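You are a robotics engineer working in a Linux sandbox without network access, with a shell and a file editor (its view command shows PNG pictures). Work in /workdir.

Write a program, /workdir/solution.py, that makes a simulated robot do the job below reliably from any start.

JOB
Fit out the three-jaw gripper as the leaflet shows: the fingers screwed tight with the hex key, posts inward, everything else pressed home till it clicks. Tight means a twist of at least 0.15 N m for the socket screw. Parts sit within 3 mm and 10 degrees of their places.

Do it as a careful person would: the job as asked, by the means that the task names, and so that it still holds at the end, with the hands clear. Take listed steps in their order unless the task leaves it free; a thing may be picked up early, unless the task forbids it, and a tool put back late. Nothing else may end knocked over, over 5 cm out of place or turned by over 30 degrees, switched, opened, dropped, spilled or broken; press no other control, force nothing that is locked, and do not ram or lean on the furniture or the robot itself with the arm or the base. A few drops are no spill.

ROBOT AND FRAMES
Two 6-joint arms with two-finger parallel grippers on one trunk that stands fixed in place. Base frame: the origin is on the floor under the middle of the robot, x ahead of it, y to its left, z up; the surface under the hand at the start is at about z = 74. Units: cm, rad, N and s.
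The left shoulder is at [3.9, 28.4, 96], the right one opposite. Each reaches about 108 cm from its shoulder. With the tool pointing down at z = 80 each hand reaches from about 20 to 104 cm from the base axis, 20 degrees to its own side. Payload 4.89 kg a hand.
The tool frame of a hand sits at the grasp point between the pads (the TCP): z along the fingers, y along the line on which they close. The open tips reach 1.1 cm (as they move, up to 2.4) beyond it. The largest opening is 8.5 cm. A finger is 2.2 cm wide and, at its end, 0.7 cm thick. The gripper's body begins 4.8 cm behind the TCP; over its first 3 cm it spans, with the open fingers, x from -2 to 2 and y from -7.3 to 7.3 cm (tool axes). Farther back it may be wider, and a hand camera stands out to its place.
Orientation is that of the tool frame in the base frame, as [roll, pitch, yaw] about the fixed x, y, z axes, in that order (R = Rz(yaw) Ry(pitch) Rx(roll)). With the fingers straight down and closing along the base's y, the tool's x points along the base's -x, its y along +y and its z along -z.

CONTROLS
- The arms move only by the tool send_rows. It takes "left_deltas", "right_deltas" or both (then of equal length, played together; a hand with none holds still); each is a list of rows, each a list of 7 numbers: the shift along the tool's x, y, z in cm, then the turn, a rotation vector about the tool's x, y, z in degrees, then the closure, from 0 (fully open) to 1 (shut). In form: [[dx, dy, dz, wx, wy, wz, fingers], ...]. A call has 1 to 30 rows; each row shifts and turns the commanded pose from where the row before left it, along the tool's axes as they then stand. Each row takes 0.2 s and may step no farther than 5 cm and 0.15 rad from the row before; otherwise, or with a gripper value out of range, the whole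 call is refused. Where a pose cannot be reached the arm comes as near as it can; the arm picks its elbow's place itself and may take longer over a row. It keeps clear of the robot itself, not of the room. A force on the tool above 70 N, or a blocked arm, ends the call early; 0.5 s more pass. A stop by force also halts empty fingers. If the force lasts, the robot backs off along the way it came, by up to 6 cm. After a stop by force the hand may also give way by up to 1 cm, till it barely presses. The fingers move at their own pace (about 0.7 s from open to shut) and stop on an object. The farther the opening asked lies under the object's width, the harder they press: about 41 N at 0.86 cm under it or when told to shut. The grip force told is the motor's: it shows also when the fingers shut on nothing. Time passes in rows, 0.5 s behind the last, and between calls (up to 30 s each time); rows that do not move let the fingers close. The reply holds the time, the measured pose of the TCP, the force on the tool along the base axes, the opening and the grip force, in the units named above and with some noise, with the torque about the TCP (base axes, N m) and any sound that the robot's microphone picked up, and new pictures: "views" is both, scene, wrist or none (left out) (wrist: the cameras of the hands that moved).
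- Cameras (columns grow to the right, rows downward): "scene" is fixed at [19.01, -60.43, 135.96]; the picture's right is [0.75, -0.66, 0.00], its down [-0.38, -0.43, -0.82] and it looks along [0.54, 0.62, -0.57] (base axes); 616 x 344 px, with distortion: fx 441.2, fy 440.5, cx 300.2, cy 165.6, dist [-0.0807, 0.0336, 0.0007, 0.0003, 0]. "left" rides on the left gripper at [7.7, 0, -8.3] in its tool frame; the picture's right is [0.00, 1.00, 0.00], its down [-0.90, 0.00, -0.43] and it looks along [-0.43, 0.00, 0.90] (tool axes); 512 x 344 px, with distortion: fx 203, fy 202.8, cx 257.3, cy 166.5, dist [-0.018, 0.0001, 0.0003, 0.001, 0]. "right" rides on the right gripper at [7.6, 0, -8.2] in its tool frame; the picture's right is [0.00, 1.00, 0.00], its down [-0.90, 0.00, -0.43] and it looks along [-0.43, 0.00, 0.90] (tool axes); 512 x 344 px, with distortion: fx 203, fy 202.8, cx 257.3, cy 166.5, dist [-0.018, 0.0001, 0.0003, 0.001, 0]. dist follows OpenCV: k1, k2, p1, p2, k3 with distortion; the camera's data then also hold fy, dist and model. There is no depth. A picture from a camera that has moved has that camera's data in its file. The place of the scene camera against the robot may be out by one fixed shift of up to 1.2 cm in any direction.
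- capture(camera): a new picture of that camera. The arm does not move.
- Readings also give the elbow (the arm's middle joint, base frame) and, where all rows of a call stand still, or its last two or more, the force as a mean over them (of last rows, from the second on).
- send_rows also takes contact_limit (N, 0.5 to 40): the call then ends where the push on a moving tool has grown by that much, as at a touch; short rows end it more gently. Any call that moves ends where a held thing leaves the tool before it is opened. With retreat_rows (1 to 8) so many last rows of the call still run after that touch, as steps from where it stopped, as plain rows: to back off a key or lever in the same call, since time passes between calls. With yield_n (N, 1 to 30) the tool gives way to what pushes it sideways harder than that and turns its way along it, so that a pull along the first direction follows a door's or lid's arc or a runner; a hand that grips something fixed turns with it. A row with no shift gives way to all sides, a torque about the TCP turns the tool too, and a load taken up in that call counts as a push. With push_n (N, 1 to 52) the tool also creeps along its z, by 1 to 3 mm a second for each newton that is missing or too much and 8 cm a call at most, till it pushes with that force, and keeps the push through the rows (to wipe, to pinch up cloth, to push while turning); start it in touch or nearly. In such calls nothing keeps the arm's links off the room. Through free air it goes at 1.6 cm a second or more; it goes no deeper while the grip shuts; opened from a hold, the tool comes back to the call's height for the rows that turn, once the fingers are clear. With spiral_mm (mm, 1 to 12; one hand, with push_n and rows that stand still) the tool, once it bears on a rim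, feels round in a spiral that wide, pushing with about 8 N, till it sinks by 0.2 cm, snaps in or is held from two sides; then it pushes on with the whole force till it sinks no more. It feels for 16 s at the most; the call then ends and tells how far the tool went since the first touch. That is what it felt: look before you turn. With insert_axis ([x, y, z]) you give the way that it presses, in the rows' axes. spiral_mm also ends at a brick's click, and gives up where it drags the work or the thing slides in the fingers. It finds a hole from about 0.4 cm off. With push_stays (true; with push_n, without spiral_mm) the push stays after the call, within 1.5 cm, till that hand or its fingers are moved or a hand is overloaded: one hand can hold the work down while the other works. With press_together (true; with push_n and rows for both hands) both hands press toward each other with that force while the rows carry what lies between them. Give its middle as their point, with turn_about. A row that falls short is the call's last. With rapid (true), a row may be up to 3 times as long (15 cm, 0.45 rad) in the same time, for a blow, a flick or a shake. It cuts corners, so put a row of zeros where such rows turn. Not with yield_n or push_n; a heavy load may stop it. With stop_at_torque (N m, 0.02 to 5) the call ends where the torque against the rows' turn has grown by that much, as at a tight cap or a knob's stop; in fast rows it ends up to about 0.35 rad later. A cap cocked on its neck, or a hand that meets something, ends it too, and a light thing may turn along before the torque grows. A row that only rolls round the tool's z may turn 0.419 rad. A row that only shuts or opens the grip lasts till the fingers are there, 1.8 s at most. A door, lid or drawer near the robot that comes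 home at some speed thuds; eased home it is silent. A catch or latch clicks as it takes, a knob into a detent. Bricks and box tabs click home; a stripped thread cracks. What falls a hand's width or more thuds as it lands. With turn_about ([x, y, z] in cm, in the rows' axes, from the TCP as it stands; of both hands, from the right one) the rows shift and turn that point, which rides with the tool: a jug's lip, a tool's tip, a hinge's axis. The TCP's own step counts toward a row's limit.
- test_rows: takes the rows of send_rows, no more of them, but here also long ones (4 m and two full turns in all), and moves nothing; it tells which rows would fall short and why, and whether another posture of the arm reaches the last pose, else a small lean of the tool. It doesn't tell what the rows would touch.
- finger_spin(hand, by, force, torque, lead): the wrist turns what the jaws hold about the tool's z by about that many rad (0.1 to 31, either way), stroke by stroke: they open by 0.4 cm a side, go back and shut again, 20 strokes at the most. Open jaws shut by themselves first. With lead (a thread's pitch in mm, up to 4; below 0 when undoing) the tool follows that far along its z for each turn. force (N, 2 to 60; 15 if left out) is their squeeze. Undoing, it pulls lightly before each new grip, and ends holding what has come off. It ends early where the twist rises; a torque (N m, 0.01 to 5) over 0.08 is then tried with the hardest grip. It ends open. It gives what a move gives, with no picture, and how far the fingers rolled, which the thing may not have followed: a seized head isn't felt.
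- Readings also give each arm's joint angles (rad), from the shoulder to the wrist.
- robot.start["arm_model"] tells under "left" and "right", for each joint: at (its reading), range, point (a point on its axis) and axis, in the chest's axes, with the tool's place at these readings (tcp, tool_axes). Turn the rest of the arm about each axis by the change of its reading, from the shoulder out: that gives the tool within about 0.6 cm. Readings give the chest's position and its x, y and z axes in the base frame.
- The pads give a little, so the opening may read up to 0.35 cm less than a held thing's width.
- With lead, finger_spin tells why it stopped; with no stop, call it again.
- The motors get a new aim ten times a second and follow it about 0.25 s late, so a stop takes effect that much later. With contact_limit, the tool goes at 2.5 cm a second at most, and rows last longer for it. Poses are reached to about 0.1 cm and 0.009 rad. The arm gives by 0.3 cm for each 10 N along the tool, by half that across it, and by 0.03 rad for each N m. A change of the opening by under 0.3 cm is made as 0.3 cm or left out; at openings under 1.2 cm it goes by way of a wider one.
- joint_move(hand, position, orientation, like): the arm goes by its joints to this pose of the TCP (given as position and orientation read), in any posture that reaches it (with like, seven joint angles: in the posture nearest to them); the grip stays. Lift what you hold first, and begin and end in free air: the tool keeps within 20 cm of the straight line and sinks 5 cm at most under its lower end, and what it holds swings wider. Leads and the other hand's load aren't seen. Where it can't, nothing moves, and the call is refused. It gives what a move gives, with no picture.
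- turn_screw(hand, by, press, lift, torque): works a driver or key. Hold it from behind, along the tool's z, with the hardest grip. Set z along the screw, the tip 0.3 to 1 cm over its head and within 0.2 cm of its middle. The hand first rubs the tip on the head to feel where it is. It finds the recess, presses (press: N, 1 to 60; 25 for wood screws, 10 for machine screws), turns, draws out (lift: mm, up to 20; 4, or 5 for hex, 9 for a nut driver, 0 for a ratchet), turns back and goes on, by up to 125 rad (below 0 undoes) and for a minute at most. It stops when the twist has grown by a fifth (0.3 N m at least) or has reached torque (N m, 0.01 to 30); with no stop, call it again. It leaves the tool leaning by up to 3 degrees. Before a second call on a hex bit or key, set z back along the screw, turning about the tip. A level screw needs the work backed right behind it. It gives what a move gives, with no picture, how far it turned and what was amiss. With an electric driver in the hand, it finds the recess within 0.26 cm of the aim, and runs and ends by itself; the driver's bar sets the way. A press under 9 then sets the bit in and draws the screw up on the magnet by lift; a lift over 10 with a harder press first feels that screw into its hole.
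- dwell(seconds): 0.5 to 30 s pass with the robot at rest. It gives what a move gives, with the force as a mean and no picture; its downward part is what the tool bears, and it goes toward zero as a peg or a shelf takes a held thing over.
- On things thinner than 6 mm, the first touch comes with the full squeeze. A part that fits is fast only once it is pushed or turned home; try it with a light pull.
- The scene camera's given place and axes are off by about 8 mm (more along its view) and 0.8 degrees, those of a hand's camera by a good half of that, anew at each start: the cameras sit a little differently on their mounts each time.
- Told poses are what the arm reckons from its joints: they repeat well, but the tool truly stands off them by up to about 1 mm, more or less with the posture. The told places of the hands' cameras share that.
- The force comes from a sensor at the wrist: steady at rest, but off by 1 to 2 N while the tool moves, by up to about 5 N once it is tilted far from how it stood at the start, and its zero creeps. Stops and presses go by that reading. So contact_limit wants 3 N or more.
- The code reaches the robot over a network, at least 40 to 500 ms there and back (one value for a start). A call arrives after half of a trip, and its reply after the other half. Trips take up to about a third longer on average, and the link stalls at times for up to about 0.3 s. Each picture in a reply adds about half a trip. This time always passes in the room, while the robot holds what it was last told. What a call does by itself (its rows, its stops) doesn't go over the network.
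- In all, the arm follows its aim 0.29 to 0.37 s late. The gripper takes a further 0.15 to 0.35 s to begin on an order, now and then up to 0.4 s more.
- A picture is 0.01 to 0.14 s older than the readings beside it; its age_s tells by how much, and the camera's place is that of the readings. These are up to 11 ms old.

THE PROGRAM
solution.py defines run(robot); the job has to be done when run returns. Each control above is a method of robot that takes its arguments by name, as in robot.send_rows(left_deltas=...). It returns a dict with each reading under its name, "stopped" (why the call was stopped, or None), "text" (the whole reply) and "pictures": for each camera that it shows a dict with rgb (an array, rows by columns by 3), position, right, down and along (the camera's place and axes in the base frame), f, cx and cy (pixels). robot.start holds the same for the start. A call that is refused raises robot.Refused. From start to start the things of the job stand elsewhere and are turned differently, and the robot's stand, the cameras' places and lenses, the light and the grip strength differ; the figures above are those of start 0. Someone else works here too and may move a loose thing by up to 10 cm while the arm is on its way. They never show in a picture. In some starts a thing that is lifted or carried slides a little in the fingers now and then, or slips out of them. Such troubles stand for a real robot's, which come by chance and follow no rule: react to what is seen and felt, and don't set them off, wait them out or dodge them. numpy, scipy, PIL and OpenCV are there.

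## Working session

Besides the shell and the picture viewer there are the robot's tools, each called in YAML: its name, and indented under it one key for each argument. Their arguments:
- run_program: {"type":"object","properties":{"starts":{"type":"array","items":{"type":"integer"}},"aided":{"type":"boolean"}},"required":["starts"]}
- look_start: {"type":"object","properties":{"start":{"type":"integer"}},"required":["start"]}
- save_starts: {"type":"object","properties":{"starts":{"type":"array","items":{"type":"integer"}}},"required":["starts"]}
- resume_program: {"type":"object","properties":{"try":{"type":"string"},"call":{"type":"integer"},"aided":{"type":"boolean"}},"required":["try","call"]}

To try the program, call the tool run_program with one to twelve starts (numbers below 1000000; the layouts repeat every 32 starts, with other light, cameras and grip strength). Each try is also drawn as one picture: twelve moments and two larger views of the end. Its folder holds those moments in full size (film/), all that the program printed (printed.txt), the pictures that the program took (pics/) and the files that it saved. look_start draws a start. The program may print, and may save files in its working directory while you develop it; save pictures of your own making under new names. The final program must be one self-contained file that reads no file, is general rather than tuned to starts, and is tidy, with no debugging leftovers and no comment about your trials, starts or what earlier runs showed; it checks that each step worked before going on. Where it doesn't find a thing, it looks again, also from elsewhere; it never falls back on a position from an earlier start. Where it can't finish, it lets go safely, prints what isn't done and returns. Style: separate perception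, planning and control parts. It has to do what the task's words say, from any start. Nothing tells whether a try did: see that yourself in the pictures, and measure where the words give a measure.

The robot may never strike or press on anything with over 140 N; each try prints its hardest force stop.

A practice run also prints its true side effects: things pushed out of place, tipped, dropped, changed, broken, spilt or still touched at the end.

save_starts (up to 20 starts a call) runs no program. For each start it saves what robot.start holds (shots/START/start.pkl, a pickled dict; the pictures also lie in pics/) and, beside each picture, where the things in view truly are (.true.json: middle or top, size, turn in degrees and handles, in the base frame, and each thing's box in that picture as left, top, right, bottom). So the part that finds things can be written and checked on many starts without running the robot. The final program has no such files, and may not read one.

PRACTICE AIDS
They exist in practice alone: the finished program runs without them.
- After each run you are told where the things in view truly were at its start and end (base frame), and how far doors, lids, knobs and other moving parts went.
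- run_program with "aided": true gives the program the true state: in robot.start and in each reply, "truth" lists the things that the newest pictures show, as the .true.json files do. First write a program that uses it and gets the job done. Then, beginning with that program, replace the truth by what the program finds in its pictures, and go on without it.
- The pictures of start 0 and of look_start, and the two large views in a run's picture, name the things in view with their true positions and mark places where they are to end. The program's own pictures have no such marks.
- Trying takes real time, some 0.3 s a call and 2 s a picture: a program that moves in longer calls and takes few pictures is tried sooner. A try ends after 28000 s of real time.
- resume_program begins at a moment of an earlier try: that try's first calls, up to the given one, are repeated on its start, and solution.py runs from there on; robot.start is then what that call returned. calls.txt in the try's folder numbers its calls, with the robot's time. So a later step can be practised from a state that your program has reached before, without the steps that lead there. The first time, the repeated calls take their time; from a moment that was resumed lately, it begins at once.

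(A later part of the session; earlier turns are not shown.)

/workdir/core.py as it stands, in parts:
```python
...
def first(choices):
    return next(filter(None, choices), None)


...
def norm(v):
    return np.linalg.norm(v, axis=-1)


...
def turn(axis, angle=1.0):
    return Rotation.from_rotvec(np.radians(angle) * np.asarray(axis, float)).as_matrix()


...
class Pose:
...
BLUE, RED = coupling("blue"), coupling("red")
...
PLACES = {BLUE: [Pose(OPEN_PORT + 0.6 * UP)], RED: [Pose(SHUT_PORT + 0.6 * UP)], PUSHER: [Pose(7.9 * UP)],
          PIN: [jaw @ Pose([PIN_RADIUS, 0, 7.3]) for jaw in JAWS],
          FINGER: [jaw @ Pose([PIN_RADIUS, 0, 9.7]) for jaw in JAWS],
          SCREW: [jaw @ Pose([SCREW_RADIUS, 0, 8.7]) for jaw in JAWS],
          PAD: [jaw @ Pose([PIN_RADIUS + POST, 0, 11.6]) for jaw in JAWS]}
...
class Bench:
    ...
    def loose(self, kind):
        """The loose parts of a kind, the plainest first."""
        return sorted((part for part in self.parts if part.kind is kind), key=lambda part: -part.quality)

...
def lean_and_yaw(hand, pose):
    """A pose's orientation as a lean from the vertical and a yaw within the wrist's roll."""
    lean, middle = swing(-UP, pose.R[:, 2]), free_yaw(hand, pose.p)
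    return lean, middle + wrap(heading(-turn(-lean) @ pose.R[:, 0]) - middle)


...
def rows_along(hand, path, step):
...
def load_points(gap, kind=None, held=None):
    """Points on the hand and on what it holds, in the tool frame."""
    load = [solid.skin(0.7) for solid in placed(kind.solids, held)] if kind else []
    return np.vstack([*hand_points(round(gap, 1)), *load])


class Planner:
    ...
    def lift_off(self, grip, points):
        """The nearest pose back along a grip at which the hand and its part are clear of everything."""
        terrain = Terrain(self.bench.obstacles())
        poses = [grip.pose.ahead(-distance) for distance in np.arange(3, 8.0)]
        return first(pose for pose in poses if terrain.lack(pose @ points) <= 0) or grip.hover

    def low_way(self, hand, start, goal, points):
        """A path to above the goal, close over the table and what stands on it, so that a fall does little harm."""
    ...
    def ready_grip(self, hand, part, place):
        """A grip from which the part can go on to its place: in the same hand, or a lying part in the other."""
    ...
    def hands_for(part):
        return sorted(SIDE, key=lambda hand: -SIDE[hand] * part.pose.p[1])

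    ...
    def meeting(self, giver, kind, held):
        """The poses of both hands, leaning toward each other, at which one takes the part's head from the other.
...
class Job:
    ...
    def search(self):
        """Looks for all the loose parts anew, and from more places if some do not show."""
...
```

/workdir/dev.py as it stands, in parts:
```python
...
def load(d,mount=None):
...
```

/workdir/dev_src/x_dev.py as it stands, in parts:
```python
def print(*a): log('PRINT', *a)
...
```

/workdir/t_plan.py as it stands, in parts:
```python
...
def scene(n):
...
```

View /workdir/o.png

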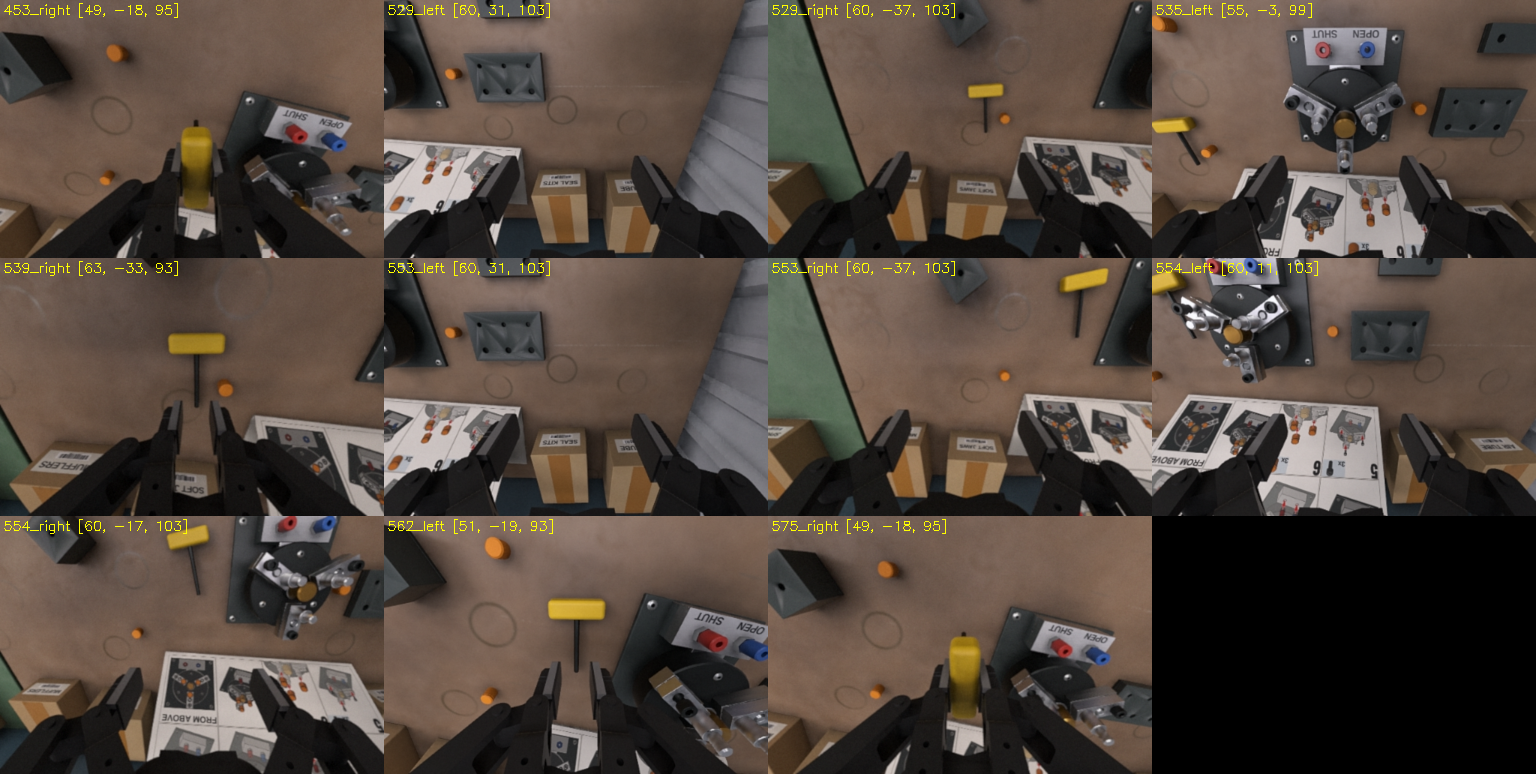

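run_program:
  starts: [226,228,230,231,236,237,239,240,241,243,245,246]

```text
start 226: the program ran to its end; ended at 1407 s after 551 calls; force stops 0; side effects: none; picture: runs/042_start226/film.png
truly, at the start (base frame, cm): gripper finger middle [54.8, -10.6, 76.3], turned 149.0 degrees; gripper finger middle [38.9, -12.5, 76.3], turned 111.0 degrees; gripper finger middle [57.7, -21.4, 76.3], turned 106.0 degrees; brass pusher middle [35.3, 7.7, 75.2], turned 40.0 degrees; blue air coupling middle [49.3, 34.5, 74.8], turned 79.0 degrees; red air coupling middle [25.9, 20.1, 74.8], turned 13.0 degrees; dowel pin middle [29.3, 11.1, 74.5], turned 2.0 degrees; dowel pin middle [57.1, 39.7, 74.5], turned 67.0 degrees; dowel pin middle [56.9, -2.3, 74.5], turned 24.0 degrees; socket screw middle [51.7, 11.0, 74.5], turned 91.0 degrees; socket screw middle [57.9, 21.0, 74.5], turned 37.0 degrees; socket screw middle [25.4, 4.1, 74.5], turned 156.0 degrees; orange finger pad middle [52.7, -24.4, 74.9], turned 167.0 degrees; orange finger pad middle [48.9, -23.7, 74.9], turned 5.0 degrees; orange finger pad middle [46.1, -17.1, 74.9], turned 174.0 degrees; screw holder middle [49.0, 23.5, 74.8], turned -90.0 degrees
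truly, at the end (base frame, cm): gripper finger middle [45.3, -1.9, 83.7], turned -119.0 degrees; gripper finger middle [45.2, 5.9, 83.7], turned 120.0 degrees; gripper finger middle [52.0, 2.0, 83.7], turned 1.0 degrees; brass pusher middle [47.5, 2.0, 81.9], turned -134.0 degrees; blue air coupling middle [39.6, 4.4, 78.6], turned 79.0 degrees; red air coupling middle [39.6, -0.4, 78.6], turned 134.0 degrees; dowel pin middle [45.3, -1.9, 81.3], turned 124.0 degrees; dowel pin middle [52.0, 2.0, 81.3], turned -126.0 degrees; socket screw middle [53.6, 2.0, 81.9], turned -102.0 degrees; socket screw middle [44.5, -3.3, 81.9], turned 93.0 degrees; socket screw middle [44.5, 7.3, 81.9], turned 175.0 degrees; orange finger pad middle [46.0, 4.5, 85.6], turned -167.0 degrees; orange finger pad middle [46.1, -0.5, 85.6], turned 32.0 degrees; orange finger pad middle [50.4, 2.0, 85.6], turned -161.0 degrees; screw holder middle [49.0, 23.5, 74.8], turned -90.0 degrees; stores carton middle [78.9, 32.8, 77.9], turned -87.0 degrees
The gripper is fitted out.

start 228: the program ran to its end; ended at 1563 s after 619 calls; force stops 0; side effects: none; picture: runs/042_start228/film.png
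truly, at the start (base frame, cm): gripper finger middle [57.8, -36.9, 76.3], turned -81.0 degrees; gripper finger middle [34.9, -18.4, 76.3], turned 176.0 degrees; gripper finger middle [34.7, -6.3, 76.3], turned -109.0 degrees; brass pusher middle [46.3, -15.3, 75.2], turned 106.0 degrees; blue air coupling middle [45.6, 34.2, 74.8], turned 76.0 degrees; red air coupling middle [38.1, 3.2, 74.8], turned -50.0 degrees; dowel pin middle [31.8, 29.3, 74.5], turned -73.0 degrees; dowel pin middle [46.5, 9.9, 74.5], turned 133.0 degrees; dowel pin middle [59.6, 3.4, 75.3], turned -90.0 degrees; socket screw middle [58.1, 33.0, 74.5], turned 89.0 degrees; socket screw middle [48.2, 28.6, 74.5], turned -9.0 degrees; socket screw middle [64.4, 24.0, 74.5], turned -107.0 degrees; orange finger pad middle [66.4, -31.1, 74.9], turned 175.0 degrees; orange finger pad middle [39.3, -4.0, 74.9], turned -123.0 degrees; orange finger pad middle [48.6, -32.4, 74.9], turned 152.0 degrees; tee-handle hex key middle [38.5, -28.9, 79.5], turned -28.0 degrees
truly, at the end (base frame, cm): gripper finger middle [50.2, 0.9, 83.7], turned 120.0 degrees; gripper finger middle [50.3, -6.9, 83.7], turned -120.0 degrees; gripper finger middle [57.0, -3.0, 83.7], turned 0.0 degrees; brass pusher middle [52.5, -3.0, 81.9], turned -120.0 degrees; blue air coupling middle [44.6, -0.6, 78.6], turned 74.0 degrees; red air coupling middle [44.6, -5.4, 78.6], turned 119.0 degrees; dowel pin middle [50.3, -6.9, 81.3], turned 5.0 degrees; dowel pin middle [50.3, 0.9, 81.3], turned 122.0 degrees; dowel pin middle [57.0, -3.0, 81.4], turned -23.0 degrees; socket screw middle [49.5, -8.3, 81.9], turned 134.0 degrees; socket screw middle [58.6, -3.0, 81.9], turned 97.0 degrees; socket screw middle [49.5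, 2.3, 81.9], turned -179.0 degrees; orange finger pad middle [51.1, -5.6, 85.6], turned 164.0 degrees; orange finger pad middle [51.0, -0.5, 85.6], turned -100.0 degrees; orange finger pad middle [55.4, -3.0, 85.6], turned 155.0 degrees; tee-handle hex key middle [38.4, -28.9, 79.5], turned -28.0 degrees
The gripper is fitted out.

start 230: the program ran to its end; ended at 1793 s after 657 calls; force stops 0; side effects: none; picture: runs/042_start230/film.png
truly, at the start (base frame, cm): gripper finger middle [41.5, -11.4, 76.3], turned -158.0 degrees; gripper finger middle [34.5, -0.5, 76.3], turned 87.0 degrees; gripper finger middle [58.6, -25.0, 76.3], turned 103.0 degrees; brass pusher middle [67.8, 36.0, 75.2], turned 33.0 degrees; blue air coupling middle [48.8, -13.3, 74.8], turned 171.0 degrees; red air coupling middle [64.5, 6.3, 74.8], turned 109.0 degrees; dowel pin middle [49.3, 37.5, 74.5], turned 165.0 degrees; dowel pin middle [38.7, 10.0, 74.5], turned -134.0 degrees; dowel pin middle [56.4, -12.5, 74.5], turned 168.0 degrees; socket screw middle [34.6, 18.1, 74.5], turned -166.0 degrees; socket screw middle [52.4, 9.9, 75.3], turned 177.0 degrees; socket screw middle [44.1, -4.5, 75.3], turned 141.0 degrees; orange finger pad middle [43.0, -25.2, 74.9], turned 179.0 degrees; orange finger pad middle [47.1, -24.7, 74.9], turned 65.0 degrees; orange finger pad middle [62.5, -13.1, 74.9], turned -35.0 degrees; screw holder middle [54.0, 23.5, 74.8], turned -90.0 degrees
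truly, at the end (base frame, cm): gripper finger middle [57.0, 2.0, 83.7], turned -1.0 degrees; gripper finger middle [50.3, -1.9, 83.7], turned -120.0 degrees; gripper finger middle [50.3, 5.9, 83.7], turned 120.0 degrees; brass pusher middle [52.5, 2.0, 81.9], turned 120.0 degrees; blue air coupling middle [44.6, 4.4, 78.6], turned -121.0 degrees; red air coupling middle [44.6, -0.4, 78.6], turned 138.0 degrees; dowel pin middle [57.0, 2.0, 81.3], turned 119.0 degrees; dowel pin middle [50.3, -1.9, 81.3], turned -66.0 degrees; dowel pin middle [50.3, 5.9, 81.3], turned -120.0 degrees; socket screw middle [49.5, 7.3, 81.9], turned 9.0 degrees; socket screw middle [58.6, 2.0, 81.9], turned 116.0 degrees; socket screw middle [49.5, -3.3, 81.9], turned -97.0 degrees; orange finger pad middle [51.1, -0.5, 85.6], turned -8.0 degrees; orange finger pad middle [51.1, 4.5, 85.6], turned 126.0 degrees; orange finger pad middle [55.4, 2.0, 85.6], turned -11.0 degrees; screw holder middle [54.0, 23.5, 74.8], turned -90.0 degrees
Trouble: a move was stopped (stopped in row 5 (right hand): the held thing left the tool; the commanded pose is now the measured one)
Trouble: a move was stopped (stopped in row 14 (right hand): the held thing left the tool; the commanded pose is now the measured one)
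Trouble: a move was stopped (stopped in row 15 (left hand): the held thing left the tool; the commanded pose is now the measured one)
The gripper is fitted out.

start 231: the program ran to its end; ended at 1756 s after 704 calls; force stops 0; side effects: none; picture: runs/042_start231/film.png
truly, at the start (base frame, cm): gripper finger middle [27.3, 1.3, 76.3], turned -83.0 degrees; gripper finger middle [45.3, -15.1, 76.3], turned -65.0 degrees; gripper finger middle [50.6, -23.1, 76.3], turned -170.0 degrees; brass pusher middle [28.6, 25.3, 75.2], turned -44.0 degrees; blue air coupling middle [55.5, 35.9, 74.8], turned 146.0 degrees; red air coupling middle [33.1, 32.3, 74.8], turned -66.0 degrees; dowel pin middle [49.2, -10.1, 74.5], turned -7.0 degrees; dowel pin middle [48.3, 34.1, 74.5], turned 45.0 degrees; socket screw middle [30.8, -4.2, 74.5], turned -150.0 degrees; socket screw middle [62.0, 29.1, 74.5], turned -36.0 degrees; socket screw middle [59.7, -14.0, 74.5], turned -14.0 degrees; orange finger pad middle [41.6, -25.5, 74.9], turned -129.0 degrees; orange finger pad middle [33.2, -9.1, 74.9], turned 38.0 degrees; orange finger pad middle [28.3, -12.3, 74.9], turned -132.0 degrees; stores carton middle [78.9, 32.8, 77.9], turned -87.0 degrees; tee-handle hex key middle [31.5, -24.6, 79.5], turned -11.0 degrees
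truly, at the end (base frame, cm): gripper finger middle [45.3, 5.8, 83.7], turned 121.0 degrees; gripper finger middle [45.3, -1.9, 83.7], turned -120.0 degrees; gripper finger middle [52.0, 2.0, 83.7], turned 0.0 degrees; brass pusher middle [47.5, 2.0, 81.9], turned -113.0 degrees; blue air coupling middle [39.6, 4.4, 78.6], turned 74.0 degrees; red air coupling middle [39.6, -0.4, 78.6], turned 107.0 degrees; dowel pin middle [45.3, -1.9, 81.3], turned 2.0 degrees; dowel pin middle [45.3, 5.9, 81.3], turned 35.0 degrees; dowel pin middle [52.0, 2.0, 81.3], turned 118.0 degrees; socket screw middle [53.6, 2.0, 81.9], turned -103.0 degrees; socket screw middle [44.5, -3.3, 81.9], turned 127.0 degrees; socket screw middle [44.5, 7.3, 81.9], turned 15.0 degrees; orange finger pad middle [46.1, 4.5, 85.6], turned -142.0 degrees; orange finger pad middle [50.4, 2.0, 85.6], turned 34.0 degrees; orange finger pad middle [46.1, -0.5, 85.6], turned -125.0 degrees; stores carton middle [78.9, 32.8, 77.9], turned -87.0 degrees
Trouble: the fingers did not close on the pusher
Trouble: a move was stopped (stopped in row 9 (right hand): the held thing left the tool; the commanded pose is now the measured one)
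The gripper is fitted out.

start 236: the program ran to its end; ended at 1964 s after 761 calls; force stops 0; side effects: none; picture: runs/042_start236/film.png
truly, at the start (base frame, cm): gripper finger middle [49.7, -18.4, 76.3], turned 162.0 degrees; gripper finger middle [43.4, -1.5, 76.3], turned -55.0 degrees; gripper finger middle [45.8, -26.3, 76.3], turned 133.0 degrees; brass pusher middle [47.6, -7.5, 75.2], turned 165.0 degrees; blue air coupling middle [52.0, 9.3, 74.8], turned -14.0 degrees; red air coupling middle [61.0, 7.2, 74.8], turned -157.0 degrees; dowel pin middle [71.6, 20.2, 74.5], turned -177.0 degrees; dowel pin middle [67.4, -16.7, 74.5], turned -170.0 degrees; dowel pin middle [73.0, 2.9, 74.5], turned 80.0 degrees; socket screw middle [60.7, 35.8, 74.5], turned 108.0 degrees; socket screw middle [72.8, -8.2, 74.5], turned 124.0 degrees; socket screw middle [69.2, -6.1, 75.3], turned 100.0 degrees; orange finger pad middle [52.9, -30.0, 74.9], turned 80.0 degrees; orange finger pad middle [67.6, 8.6, 74.9], turned 3.0 degrees; orange finger pad middle [52.7, -36.2, 74.9], turned 0.0 degrees; tee-handle hex key middle [65.2, -38.9, 79.5], turned -32.0 degrees
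truly, at the end (base frame, cm): gripper finger middle [60.3, 0.9, 83.7], turned 120.0 degrees; gripper finger middle [67.0, -3.0, 83.7], turned 0.0 degrees; gripper finger middle [60.2, -6.9, 83.7], turned -120.0 degrees; brass pusher middle [62.5, -3.0, 81.9], turned 97.0 degrees; blue air coupling middle [54.6, -0.6, 78.6], turned 89.0 degrees; red air coupling middle [54.6, -5.4, 78.6], turned 115.0 degrees; dowel pin middle [67.0, -3.0, 81.3], turned -80.0 degrees; dowel pin middle [60.3, 0.9, 81.3], turned 18.0 degrees; dowel pin middle [60.2, -6.9, 81.3], turned 137.0 degrees; socket screw middle [68.6, -3.0, 81.9], turned 109.0 degrees; socket screw middle [59.5, -8.3, 81.9], turned 170.0 degrees; socket screw middle [59.5, 2.3, 81.9], turned -132.0 degrees; orange finger pad middle [61.1, -0.5, 85.6], turned 109.0 degrees; orange finger pad middle [65.4, -3.0, 85.6], turned 5.0 degrees; orange finger pad middle [61.0, -5.6, 85.6], turned 26.0 degrees; tee-handle hex key middle [65.1, -38.9, 79.5], turned -32.0 degrees
Trouble: the screw slid down in the fingers
Trouble: the fingers did not close on the pin
Trouble: a move was stopped (stopped in row 7 (left hand): the held thing left the tool; the commanded pose is now the measured one)
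Trouble: a move was stopped (stopped in row 11 (right hand): the held thing left the tool; the commanded pose is now the measured one)
The gripper is fitted out.

start 237: the program ran to its end; ended at 1821 s after 718 calls; force stops 0; side effects: none; picture: runs/042_start237/film.png
truly, at the start (base frame, cm): gripper finger middle [48.4, -19.5, 76.3], turned -69.0 degrees; gripper finger middle [29.5, -20.2, 76.3], turned -180.0 degrees; gripper finger middle [40.8, -16.6, 76.3], turned -121.0 degrees; brass pusher middle [51.2, 32.2, 75.2], turned 54.0 degrees; blue air coupling middle [39.2, 37.5, 74.8], turned 31.0 degrees; red air coupling middle [45.9, 7.5, 74.8], turned 2.0 degrees; dowel pin middle [27.9, -6.7, 74.5], turned 143.0 degrees; dowel pin middle [61.8, 28.7, 74.5], turned -172.0 degrees; dowel pin middle [56.4, 22.4, 74.5], turned -135.0 degrees; socket screw middle [29.1, -1.6, 74.5], turned 106.0 degrees; socket screw middle [33.8, 3.7, 74.5], turned 81.0 degrees; socket screw middle [54.9, -16.1, 74.5], turned 111.0 degrees; orange finger pad middle [33.7, -2.7, 74.9], turned 173.0 degrees; orange finger pad middle [50.1, -40.5, 74.9], turned -6.0 degrees; orange finger pad middle [31.7, -14.7, 74.9], turned 155.0 degrees; tee-handle hex key middle [37.0, -33.9, 79.5], turned -11.0 degrees
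truly, at the end (base frame, cm): gripper finger middle [52.0, -3.0, 83.7], turned 0.0 degrees; gripper finger middle [45.3, 0.9, 83.7], turned 119.0 degrees; gripper finger middle [45.2, -6.9, 83.7], turned -119.0 degrees; brass pusher middle [47.5, -3.0, 81.9], turned 120.0 degrees; blue air coupling middle [39.6, -0.6, 78.6], turned 89.0 degrees; red air coupling middle [39.6, -5.4, 78.6], turned 168.0 degrees; dowel pin middle [52.0, -3.0, 81.3], turned 7.0 degrees; dowel pin middle [45.2, -6.9, 81.4], turned -124.0 degrees; socket screw middle [44.4, 2.3, 81.9], turned -130.0 degrees; socket screw middle [44.5, -8.3, 81.9], turned 104.0 degrees; socket screw middle [53.6, -3.0, 81.9], turned -104.0 degrees; orange finger pad middle [46.0, -0.5, 85.6], turned -158.0 degrees; orange finger pad middle [50.4, -3.0, 85.6], turned 19.0 degrees; orange finger pad middle [46.0, -5.5, 85.6], turned 155.0 degrees; tee-handle hex key middle [36.9, -34.2, 79.5], turned -10.0 degrees; stores carton middle [78.9, 27.8, 77.9], turned -87.0 degrees
Trouble: a move was stopped (stopped in row 9 (left hand): the held thing left the tool; the commanded pose is now the measured one)
Trouble: a move was stopped (stopped in row 22 (left hand): the held thing left the tool; the commanded pose is now the measured one)
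The gripper is fitted out.

start 239: the program ran to its end; ended at 2072 s after 727 calls; force stops 0; side effects: none; picture: runs/042_start239/film.png
truly, at the start (base frame, cm): gripper finger middle [49.5, -14.1, 76.3], turned -26.0 degrees; gripper finger middle [42.5, -16.5, 76.3], turned 54.0 degrees; gripper finger middle [49.6, -27.6, 76.3], turned 3.0 degrees; brass pusher middle [32.8, 4.7, 75.2], turned -97.0 degrees; blue air coupling middle [46.3, 37.0, 74.8], turned 49.0 degrees; red air coupling middle [36.7, 33.5, 74.8], turned 156.0 degrees; dowel pin middle [31.1, 31.7, 74.5], turned -70.0 degrees; dowel pin middle [63.3, -2.5, 74.5], turned -79.0 degrees; dowel pin middle [58.6, 38.4, 74.5], turned 0.0 degrees; socket screw middle [43.1, 15.0, 74.5], turned 145.0 degrees; socket screw middle [54.9, 9.4, 75.3], turned -34.0 degrees; socket screw middle [63.0, 12.5, 74.5], turned 90.0 degrees; orange finger pad middle [59.7, -10.1, 74.9], turned 115.0 degrees; orange finger pad middle [46.8, 14.7, 74.9], turned -7.0 degrees; orange finger pad middle [49.3, -20.5, 74.9], turned -131.0 degrees; tee-handle hex key middle [58.9, -30.0, 79.5], turned -25.0 degrees
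truly, at the end (base frame, cm): gripper finger middle [57.0, 2.0, 83.7], turned 0.0 degrees; gripper finger middle [50.3, -2.0, 83.7], turned -120.0 degrees; gripper finger middle [50.3, 5.9, 83.7], turned 120.0 degrees; brass pusher middle [52.5, 2.0, 81.9], turned 120.0 degrees; blue air coupling middle [44.6, 4.4, 78.6], turned 79.0 degrees; red air coupling middle [44.6, -0.4, 78.6], turned 139.0 degrees; dowel pin middle [50.2, -1.9, 81.4], turned 162.0 degrees; dowel pin middle [57.0, 2.0, 81.3], turned 41.0 degrees; dowel pin middle [50.3, 5.9, 81.3], turned 115.0 degrees; socket screw middle [58.6, 2.0, 81.9], turned 105.0 degrees; socket screw middle [49.5, 7.3, 81.9], turned 167.0 degrees; socket screw middle [49.5, -3.3, 81.9], turned 117.0 degrees; orange finger pad middle [51.1, 4.5, 85.6], turned 144.0 degrees; orange finger pad middle [55.4, 2.0, 85.6], turned 0.0 degrees; orange finger pad middle [51.0, -0.6, 85.6], turned -109.0 degrees; tee-handle hex key middle [59.0, -30.1, 79.5], turned -24.0 degrees
Trouble: the fingers did not close on the pin
Trouble: a move was stopped (stopped in row 10 (right hand): the held thing left the tool; the commanded pose is now the measured one)
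Trouble: a move was stopped (stopped in row 10 (right hand): the held thing left the tool; the commanded pose is now the measured one)
Trouble: the finger slid down in the fingers
The gripper is fitted out.

start 240: the program ran to its end; ended at 1590 s after 260 calls; force stops 0; side effects: gr air blue on the floor; picture: runs/042_start240/film.png
truly, at the start (base frame, cm): gripper finger middle [32.1, -27.0, 76.3], turned 100.0 degrees; gripper finger middle [47.4, -14.7, 76.3], turned -87.0 degrees; gripper finger middle [54.2, -17.2, 76.3], turned -39.0 degrees; brass pusher middle [44.1, 17.9, 75.2], turned 142.0 degrees; blue air coupling middle [30.2, 2.3, 74.8], turned -85.0 degrees; red air coupling middle [46.6, 27.8, 74.8], turned 61.0 degrees; dowel pin middle [36.6, 27.9, 74.5], turned 51.0 degrees; dowel pin middle [37.0, 20.8, 74.5], turned 138.0 degrees; dowel pin middle [34.1, 15.0, 74.5], turned -13.0 degrees; socket screw middle [59.8, 37.1, 74.5], turned 142.0 degrees; socket screw middle [53.8, -11.3, 74.5], turned 6.0 degrees; socket screw middle [60.2, -0.5, 75.0], turned -37.0 degrees; orange finger pad middle [36.7, -5.3, 74.9], turned -61.0 degrees; orange finger pad middle [41.4, -12.6, 74.9], turned 137.0 degrees; orange finger pad middle [38.1, -26.1, 74.9], turned -120.0 degrees; gripper leaflet middle [77.5, 2.2, 87.3], turned -85.0 degrees
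truly, at the end (base frame, cm): gripper finger middle [32.1, -27.0, 76.3], turned 100.0 degrees; gripper finger middle [47.4, -14.7, 76.3], turned -87.0 degrees; gripper finger middle [54.2, -17.2, 76.3], turned -39.0 degrees; brass pusher middle [44.1, 17.9, 75.2], turned 142.0 degrees; red air coupling middle [46.6, 27.8, 74.8], turned 61.0 degrees; dowel pin middle [36.6, 27.9, 74.5], turned 51.0 degrees; dowel pin middle [37.0, 20.8, 74.5], turned 138.0 degrees; dowel pin middle [34.1, 15.0, 74.5], turned -13.0 degrees; socket screw middle [59.8, 37.1, 74.5], turned 142.0 degrees; socket screw middle [53.8, -11.3, 74.5], turned 6.0 degrees; socket screw middle [44.5, -23.5, 74.5], turned -110.0 degrees; orange finger pad middle [36.7, -5.3, 74.9], turned -61.0 degrees; orange finger pad middle [41.4, -12.6, 74.9], turned 137.0 degrees; orange finger pad middle [38.1, -26.1, 74.9], turned -120.0 degrees; tee-handle hex key middle [51.0, -30.9, 79.5], turned 26.0 degrees; coupling holder middle [43.0, 25.8, 74.6], turned -90.0 degrees
Trouble: a move was stopped (stopped in row 10 (left hand): the held thing left the tool; the commanded pose is now the measured one)
Trouble: no blue coupling is to be seen
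Trouble: no blue coupling is to be seen
Trouble: no blue coupling is to be seen
Trouble: no blue coupling is to be seen
Trouble: no blue coupling is to be seen
Trouble: no blue coupling is to be seen
Trouble: no blue coupling is to be seen
Trouble: no blue coupling is to be seen
Trouble: no blue coupling is to be seen
Trouble: no blue coupling is to be seen
Trouble: no blue coupling is to be seen
Trouble: no blue coupling is to be seen
Trouble: no blue coupling is to be seen
Trouble: no blue coupling is to be seen
Not done: mount blue coupling 1, mount red coupling 1, mount pusher 1, mount pin 1, mount pin 2, mount pin 3, mount finger 1, mount finger 2, mount finger 3, mount screw 1, mount screw 2, mount screw 3, tighten screw 1, tighten screw 2, tighten screw 3, put the key back, check screw 1, check screw 2, check screw 3, mount pad 1, mount pad 2, mount pad 3, draw the hands back

start 241: the program ran to its end; ended at 1585 s after 569 calls; force stops 0; side effects: none; picture: runs/042_start241/film.png
truly, at the start (base frame, cm): gripper finger middle [70.8, -12.6, 76.3], turned -56.0 degrees; gripper finger middle [48.6, -14.7, 76.3], turned -77.0 degrees; gripper finger middle [49.2, -0.6, 76.3], turned -138.0 degrees; brass pusher middle [76.5, 4.4, 75.2], turned -156.0 degrees; blue air coupling middle [82.2, 29.1, 74.8], turned -47.0 degrees; red air coupling middle [63.6, 12.2, 74.8], turned 10.0 degrees; dowel pin middle [57.8, 14.8, 74.5], turned 6.0 degrees; dowel pin middle [51.5, 19.1, 74.5], turned 153.0 degrees; dowel pin middle [76.2, -13.6, 74.5], turned 33.0 degrees; socket screw middle [76.4, 34.1, 74.5], turned 20.0 degrees; socket screw middle [78.5, -1.5, 74.5], turned -55.0 degrees; socket screw middle [61.5, -10.9, 74.5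], turned -26.0 degrees; orange finger pad middle [68.5, -28.5, 74.9], turned 71.0 degrees; orange finger pad middle [52.2, 6.6, 74.9], turned -105.0 degrees; orange finger pad middle [70.7, -22.6, 74.9], turned 50.0 degrees; tee-handle hex key middle [67.0, -34.9, 79.5], turned 18.0 degrees
truly, at the end (base frame, cm): gripper finger middle [65.2, 5.9, 83.7], turned 120.0 degrees; gripper finger middle [65.2, -1.9, 83.7], turned -120.0 degrees; gripper finger middle [72.0, 2.0, 83.7], turned 0.0 degrees; brass pusher middle [67.5, 2.0, 81.9], turned 160.0 degrees; blue air coupling middle [59.6, 4.4, 78.6], turned 77.0 degrees; red air coupling middle [59.6, -0.4, 78.6], turned -63.0 degrees; dowel pin middle [72.0, 2.0, 81.4], turned 124.0 degrees; dowel pin middle [65.3, -1.9, 81.3], turned -35.0 degrees; dowel pin middle [65.3, 5.9, 81.3], turned -104.0 degrees; socket screw middle [64.5, 7.3, 81.9], turned 168.0 degrees; socket screw middle [64.5, -3.3, 81.9], turned -70.0 degrees; socket screw middle [73.6, 2.0, 81.9], turned -102.0 degrees; orange finger pad middle [66.0, -0.5, 85.6], turned 164.0 degrees; orange finger pad middle [66.0, 4.5, 85.6], turned -95.0 degrees; orange finger pad middle [70.4, 2.0, 85.6], turned 60.0 degrees; tee-handle hex key middle [66.9, -34.9, 79.5], turned 18.0 degrees
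Trouble: the fingers did not close on the pin
The gripper is fitted out.

start 243: the program ran to its end; ended at 1745 s after 644 calls; force stops 0; side effects: none; picture: runs/042_start243/film.png
truly, at the start (base frame, cm): gripper finger middle [34.1, -21.2, 76.3], turned 41.0 degrees; gripper finger middle [56.9, -18.4, 76.3], turned 82.0 degrees; gripper finger middle [50.9, -31.3, 76.3], turned -64.0 degrees; brass pusher middle [38.7, -11.5, 75.2], turned 94.0 degrees; blue air coupling middle [37.8, 11.5, 74.8], turned 13.0 degrees; red air coupling middle [54.5, 5.8, 75.1], turned 137.0 degrees; dowel pin middle [33.4, 24.7, 74.5], turned 61.0 degrees; dowel pin middle [38.7, 5.6, 74.5], turned -19.0 degrees; dowel pin middle [48.3, 17.4, 74.5], turned 135.0 degrees; socket screw middle [49.9, 29.8, 74.5], turned 74.0 degrees; socket screw middle [46.1, 8.5, 74.5], turned -162.0 degrees; socket screw middle [64.0, 25.5, 74.5], turned -74.0 degrees; orange finger pad middle [30.2, -9.7, 74.9], turned 83.0 degrees; orange finger pad middle [60.6, 5.4, 74.9], turned -73.0 degrees; orange finger pad middle [45.9, -17.3, 74.9], turned 152.0 degrees; screw holder middle [54.0, 18.5, 74.8], turned -90.0 degrees
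truly, at the end (base frame, cm): gripper finger middle [50.3, 0.9, 83.7], turned 120.0 degrees; gripper finger middle [57.0, -3.0, 83.7], turned 0.0 degrees; gripper finger middle [50.2, -6.9, 83.7], turned -120.0 degrees; brass pusher middle [52.5, -3.0, 81.9], turned -109.0 degrees; blue air coupling middle [44.6, -0.6, 78.6], turned 75.0 degrees; red air coupling middle [44.6, -5.4, 78.6], turned -77.0 degrees; dowel pin middle [57.0, -3.0, 81.3], turned 4.0 degrees; dowel pin middle [50.3, -6.9, 81.3], turned 121.0 degrees; socket screw middle [58.6, -3.0, 81.9], turned 104.0 degrees; socket screw middle [49.5, -8.3, 81.9], turned 136.0 degrees; socket screw middle [49.5, 2.3, 81.9], turned 167.0 degrees; orange finger pad middle [51.0, -5.5, 85.6], turned 81.0 degrees; orange finger pad middle [55.4, -3.0, 85.6], turned 32.0 degrees; orange finger pad middle [51.1, -0.5, 85.6], turned 148.0 degrees; screw holder middle [54.1, 18.5, 74.8], turned -90.0 degrees; coupling holder middle [43.0, 20.8, 74.6], turned -90.0 degrees
Trouble: a move was stopped (stopped in row 18 (left hand): the held thing left the tool; the commanded pose is now the measured one)
The gripper is fitted out.

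start 245: the program ran to its end; ended at 1671 s after 624 calls; force stops 0; side effects: none; picture: runs/042_start245/film.png
truly, at the start (base frame, cm): gripper finger middle [32.1, -18.0, 76.3], turned -75.0 degrees; gripper finger middle [51.9, -13.8, 76.3], turned 85.0 degrees; gripper finger middle [35.9, -3.9, 76.3], turned -82.0 degrees; brass pusher middle [41.8, -12.7, 75.2], turned -16.0 degrees; blue air coupling middle [31.1, -1.2, 74.8], turned 48.0 degrees; red air coupling middle [55.2, 36.2, 74.8], turned -86.0 degrees; dowel pin middle [48.0, 11.7, 74.5], turned 89.0 degrees; dowel pin middle [47.9, -8.6, 74.5], turned -113.0 degrees; dowel pin middle [59.7, 13.8, 74.5], turned -55.0 degrees; socket screw middle [36.2, 11.7, 74.5], turned -158.0 degrees; socket screw middle [50.7, 40.8, 74.5], turned -39.0 degrees; socket screw middle [53.8, -6.2, 75.0], turned -126.0 degrees; orange finger pad middle [60.9, -22.1, 74.9], turned 10.0 degrees; orange finger pad middle [59.7, -10.9, 74.9], turned 127.0 degrees; orange finger pad middle [35.7, -12.4, 74.9], turned 109.0 degrees; tee-handle hex key middle [50.4, -34.8, 79.5], turned 18.0 degrees
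truly, at the end (base frame, cm): gripper finger middle [50.3, -1.9, 83.7], turned -125.0 degrees; gripper finger middle [50.2, 5.9, 83.7], turned 119.0 degrees; gripper finger middle [57.0, 2.0, 83.7], turned 0.0 degrees; brass pusher middle [52.5, 2.0, 81.9], turned -119.0 degrees; blue air coupling middle [44.6, 4.4, 78.6], turned -124.0 degrees; red air coupling middle [44.6, -0.4, 78.6], turned 123.0 degrees; dowel pin middle [57.0, 2.0, 81.4], turned -175.0 degrees; dowel pin middle [50.3, -1.9, 81.3], turned 88.0 degrees; socket screw middle [49.4, 7.3, 81.9], turned 169.0 degrees; socket screw middle [49.5, -3.3, 81.9], turned 98.0 degrees; socket screw middle [58.6, 2.0, 81.9], turned -103.0 degrees; orange finger pad middle [51.0, 4.5, 85.6], turned 37.0 degrees; orange finger pad middle [55.4, 2.0, 85.6], turned 150.0 degrees; orange finger pad middle [51.2, -0.6, 85.6], turned 115.0 degrees; tee-handle hex key middle [50.4, -34.9, 79.5], turned 18.0 degrees; gripper leaflet middle [74.0, 2.5, 87.3], turned -90.0 degrees
The gripper is fitted out.

start 246: the program ran to its end; ended at 1710 s after 653 calls; force stops 0; side effects: none; picture: runs/042_start246/film.png
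truly, at the start (base frame, cm): gripper finger middle [44.5, -15.3, 76.3], turned 65.0 degrees; gripper finger middle [27.5, -2.5, 76.3], turned -159.0 degrees; gripper finger middle [44.1, -31.3, 76.3], turned 87.0 degrees; brass pusher middle [56.6, 6.8, 75.2], turned 7.0 degrees; blue air coupling middle [39.8, 13.9, 74.8], turned -176.0 degrees; red air coupling middle [37.3, 35.0, 74.8], turned -29.0 degrees; dowel pin middle [34.5, 14.4, 74.5], turned 88.0 degrees; dowel pin middle [31.0, 28.9, 74.5], turned 179.0 degrees; dowel pin middle [57.1, 0.7, 74.5], turned 146.0 degrees; socket screw middle [26.0, 10.4, 74.5], turned 127.0 degrees; socket screw middle [57.1, 18.1, 74.5], turned 9.0 degrees; socket screw middle [31.3, 8.0, 74.5], turned 61.0 degrees; orange finger pad middle [50.7, -23.0, 74.9], turned 168.0 degrees; orange finger pad middle [31.4, -14.9, 74.9], turned 32.0 degrees; orange finger pad middle [53.0, -18.1, 74.9], turned 148.0 degrees; screw holder middle [49.0, 23.5, 74.8], turned -90.0 degrees
truly, at the end (base frame, cm): gripper finger middle [45.3, 5.9, 83.7], turned 120.0 degrees; gripper finger middle [52.0, 2.0, 83.7], turned 0.0 degrees; gripper finger middle [45.3, -1.9, 83.7], turned -120.0 degrees; brass pusher middle [47.5, 2.0, 81.9], turned 120.0 degrees; blue air coupling middle [39.6, 4.4, 78.6], turned 76.0 degrees; red air coupling middle [39.6, -0.4, 78.6], turned 103.0 degrees; dowel pin middle [45.3, -1.9, 81.3], turned 3.0 degrees; dowel pin middle [52.0, 2.0, 81.3], turned 32.0 degrees; socket screw middle [53.6, 2.0, 81.9], turned 108.0 degrees; socket screw middle [44.5, -3.3, 81.9], turned 123.0 degrees; socket screw middle [44.5, 7.3, 81.9], turned -134.0 degrees; orange finger pad middle [50.4, 2.0, 85.6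], turned -166.0 degrees; orange finger pad middle [46.1, -0.5, 85.6], turned 42.0 degrees; orange finger pad middle [46.1, 4.5, 85.6], turned 173.0 degrees; screw holder middle [49.0, 23.5, 74.8], turned -90.0 degrees; gripper leaflet middle [72.2, 2.3, 87.3], turned -91.0 degrees
Trouble: the fingers did not close on the pin
Trouble: a move was stopped (stopped in row 18 (left hand): the held thing left the tool; the commanded pose is now the measured one)
The gripper is fitted out.
```

View /workdir/runs/042_start240/film.png

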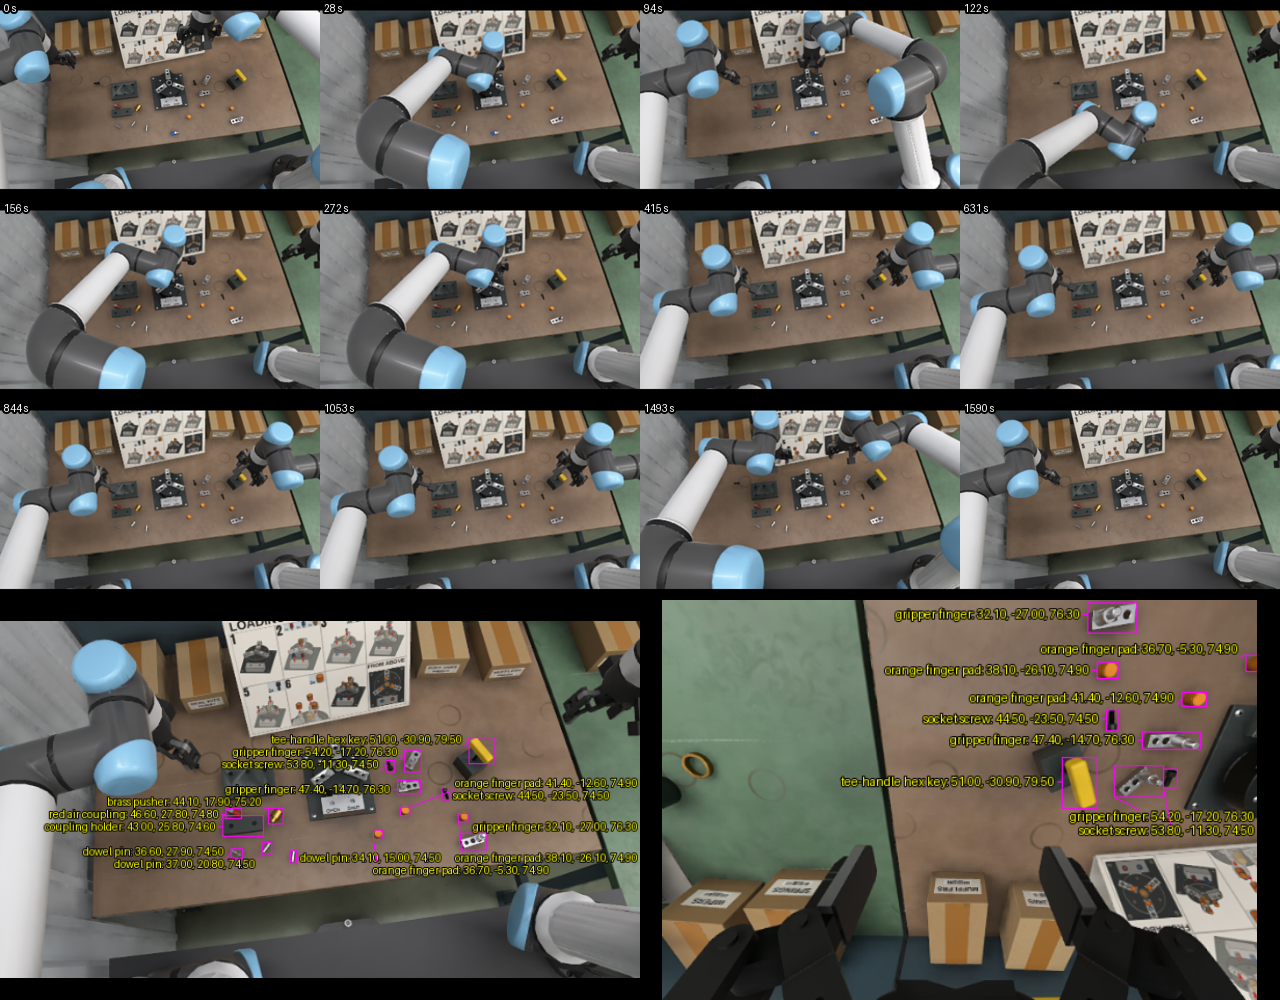

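```bash
cd /workdir; sed -n 14,50p runs/042_start240/calls.txt | awk '{printf "%s:%s ", $1,$2}'; echo; python3 - 240 <<'E'
import sys,glob,json,numpy as np
d=f'runs/042_start{sys.argv[1]}'
o=[]
for f in sorted(glob.glob(d+'/pics/*.json'))[:45]:
    j=json.load(open(f)); n=f.split('/')[-1][:-5]
    o.append(n[:5]+str(np.round(j['position']).astype(int).tolist()).replace(' ',''))
print(' '.join(o)); print()
E
cat dev_src/x_endlook.py
```

```text
14:51.8 15:82.1 16:83.4 17:88.4 18:92.9 19:94.2 20:96.1 21:97.9 22:101.4 23:107.0 24:108.4 25:110.1 26:112.0 27:115.2 28:120.1 29:122.0 30:126.2 31:128.1 32:129.6 33:132.7 34:134.2 35:138.1 36:141.4 37:144.8 38:148.2 39:151.8 40:156.1 41:158.8 42:161.6 43:164.3 44:196.8 45:198.7 46:201.9 47:204.9 48:208.2 49:240.2 50:241.8 
000_l[44,42,116] 000_r[48,-7,117] 000_s[11,12,180] 001_l[33,36,104] 001_r[33,-32,105] 002_l[50,36,103] 002_r[50,-32,103] 004_l[50,16,103] 004_r[50,-12,103] 005_l[33,16,104] 005_r[33,-12,105] 008_l[53,-6,95] 010_l[45,2,95] 011_l[53,10,95] 013_l[61,2,95] 016_r[53,10,95] 017_r[45,2,95] 019_r[53,-6,95] 020_r[61,2,95] 024_r[58,3,94] 041_l[29,9,93] 050_l[32,36,104] 050_r[32,-32,104] 052_l[50,36,103] 052_r[50,-32,103] 053_l[50,16,103] 053_r[50,-12,103] 054_l[32,16,104] 054_r[32,-12,105] 057_l[52,-6,99] 059_l[45,2,99] 060_l[52,10,99] 061_l[60,2,99] 065_l[44,25,103] 065_r[44,-21,103] 066_l[57,29,103] 066_r[57,-25,103] 067_l[57,15,103] 067_r[57,-11,103] 068_l[37,15,103] 068_r[37,-11,103] 073_l[32,36,104] 073_r[32,-32,105] 074_l[50,36,103] 074_r[50,-32,103]

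def run(robot):
    hands = Hands(robot); seen = {}
    for yaw in (0, -90, 90):
        hands.look({"left": hands.way_to("left", Pose([52, 2, 98], tool(yaw)))})
        for t in hands.reply.get("truth") or []:
            seen[t["name"], tuple(np.round(t["centre"]))] = t
    for k in sorted(seen):
        t = seen[k]; print(t["name"], t["centre"], t.get("yaw"), t.get("tilt"))
```

```bash
cd /workdir && export OMP_NUM_THREADS=1 OPENBLAS_NUM_THREADS=1 && cat > t_240.py <<'E'
from t_plan import *
B,P=scene(16)
p=B.loose(BLUE)[0]; g=first(P.ready_grip(h,p,PLACES[BLUE][0]) for h in P.hands_for(p)); B.parts.remove(p)
pts=load_points(g.width,BLUE,g.held); at=P.lift_off(g,pts); a,b=P.meeting(g.hand,BLUE,g.held)
w=P.low_way(g.hand,at,a,pts); last=at; i=0
print(g.hand,'front',B.frame.p[0]+B.front)
for r in rows_along(g.hand,[at,*w],4.5):
    last=last@Pose(r[:3],turn(r[3:])); i+=1; q=last@g.held
    print(i,q.p.round(1),'axis',q.R[:,2].round(2),'yaw',round(lean_and_yaw(g.hand,last)[1]))
E
python3 t_240.py; cat t_drop.py | head -40
```

```text
left front 26.0
1 [30.2  2.3 77.8] axis [-0.09  1.    0.  ] yaw -85
2 [30.2  2.3 77.8] axis [-0.09  1.    0.  ] yaw -85
3 [30.4  2.6 77.8] axis [-0.2   0.98 -0.03] yaw -79
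4 [30.5  2.9 77.7] axis [-0.31  0.95 -0.06] yaw -72
5 [30.7  3.2 77.7] axis [-0.41  0.91 -0.08] yaw -66
6 [30.8  3.4 77.7] axis [-0.51  0.85 -0.1 ] yaw -59
7 [31.   3.7 77.7] axis [-0.61  0.79 -0.12] yaw -53
8 [31.2  3.9 77.7] axis [-0.69  0.71 -0.13] yaw -46
9 [31.4  4.1 77.7] axis [-0.77  0.62 -0.13] yaw -40
10 [31.6  4.4 77.7] axis [-0.84  0.53 -0.13] yaw -33
11 [31.8  4.6 77.8] axis [-0.89  0.43 -0.12] yaw -27
12 [32.   4.8 77.8] axis [-0.94  0.33 -0.1 ] yaw -20
13 [32.3  5.  77.8] axis [-0.97  0.22 -0.07] yaw -14
14 [32.5  5.2 77.9] axis [-0.99  0.12 -0.04] yaw -7
15 [32.8  5.4 78. ] axis [-1.    0.01 -0.  ] yaw -1
16 [33.   5.7 78.1] axis [-0.99 -0.09  0.04] yaw 6
17 [33.3  5.9 78.2] axis [-0.98 -0.19  0.09] yaw 12
18 [33.6  6.1 78.3] axis [-0.95 -0.29  0.14] yaw 19
19 [33.9  6.3 78.4] axis [-0.9  -0.37  0.2 ] yaw 25
20 [34.2  6.6 78.5] axis [-0.85 -0.45  0.26] yaw 32
21 [34.6  6.8 78.6] axis [-0.79 -0.53  0.32] yaw 38
22 [34.9  7.1 78.7] axis [-0.71 -0.59  0.39] yaw 45
23 [35.3  7.4 78.8] axis [-0.63 -0.64  0.45] yaw 51
24 [35.6  7.7 78.8] axis [-0.54 -0.68  0.5 ] yaw 58
25 [36.   8.  78.9] axis [-0.44 -0.71  0.56] yaw 64
26 [36.4  8.3 78.9] axis [-0.33 -0.72  0.61] yaw 71
27 [36.7  8.6 78.9] axis [-0.22 -0.73  0.65] yaw 77
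28 [37.1  8.9 79. ] axis [-0.11 -0.72  0.68] yaw 84
29 [37.5  9.3 79. ] axis [ 0.   -0.71  0.71] yaw 90
import glob,re,sys,numpy as np
for d in sorted(glob.glob('runs/02[567]_start*')):
    L=open(d+'/log.txt').read().split('\n'); hub=None; kind=''
    for i,l in enumerate(L):
        if l.startswith('FRAME'): hub=np.array([float(x) for x in re.findall(r'array\(\[\s*([-\d.]+)\s*,\s*([-\d.]+)',l)[0]])
        if l.startswith('GRIP'): kind=l.split()[2]
        if '>>' in l and 'held thing left' in l and hub is not None:
            h=re.search(r'\((left|right) hand',l); h=h.group(1)[0] if h else None
            m=re.findall(r'\| (\w)\[\d+\] \[([^\]]+)\]',L[i-1])
            p=[np.array(eval(x[1])) for x in m if h is None or x[0]==h]
            if not p: continue
            p=p[0]
            r=np.hypot(*(p[:2]-hub)); print(d[5:].replace('_start','/'),kind,(p-[*hub,74]).round(0).astype(int).tolist(),'OVER' if r<7.5 else '',end='; ')
```

```bash
cd /workdir && cat > t_falls.py <<'E'
import glob,re,numpy as np
rows=[]
for f in sorted(glob.glob('runs/0[1-4]*/log.txt')):
    L=open(f).read().split('\n'); kind=None; frame=None
    for i,l in enumerate(L):
        if l.startswith('FRAME'):
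            m=re.search(r'\[ *([-\d.]+), *([-\d.]+)',l); frame=np.array([float(m[1]),float(m[2])]) if m else None
        if l.startswith('GRIP'): kind=l.split()[2] if l.split()[2]!='loose' else 'key'
        if l.startswith('#') and frame is not None and i+1<len(L) and 'held thing left' in L[i+1]:
            m=re.search(r'\| ([lr])\[(\d+)\] \[([-\d.]+), ([-\d.]+), ([-\d.]+)\] lean\[([-\d.]+), ([-\d.]+)\] yaw([-\d.]+).* g([\d.]+)/',l)
            if not m: continue
            pos=np.array([float(m[3]),float(m[4]),float(m[5])]); gap=float(m[9])
            # where it truly was afterwards
            rows.append((f,i,kind,pos,frame,gap,float(m[6]),float(m[7]),int(l.split()[0][1:])))
import pickle
from dev import kind_of
for f,i,kind,pos,frame,gap,l0,l1,n in rows:
    if gap>0.35: continue
    try: fh=open(f.replace('log.txt','data.pkl'),'rb')
    except: continue
    before={}; after=[]
    try:
        while True:
            tag,k,r=pickle.load(fh)
            for t in r.get('truth') or []:
                if kind in t['name'] and 'holder' not in t['name'] and (kind!='finger' or 'pad' not in t['name']):
                    if k<=n: before[tuple(np.round(t['centre'],0))]=np.array(t['centre'])
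                    elif k<n+18: after.append(np.array(t['centre']))
            if k>n+18: break
    except EOFError: pass
    new=[a for a in after if all(np.linalg.norm(a-b)>0.5 for b in before.values())]
    if not new and not after: continue
    a=min(new,key=lambda a:np.linalg.norm(a[:2]-pos[:2])) if new else None
    print(f[5:-8],kind,'at',(pos[:2]-frame).round(0),'z',round(pos[2]-74,1),'lean',round(np.hypot(l0,l1)),'->',None if a is None else ((a[:2]-pos[:2]).round(1),round(float(np.linalg.norm(a[:2]-pos[:2])),1),round(a[2]-74,1)))
E
timeout 550 python3 t_falls.py
```

```text
Traceback (most recent call last):
  File "/workdir/t_falls.py", line 26, in <module>
    if kind in t['name'] and 'holder' not in t['name'] and (kind!='finger' or 'pad' not in t['name']):
       ^^^^^^^^^^^^^^^^^
TypeError: 'in <string>' requires string as left operand, not NoneType
```

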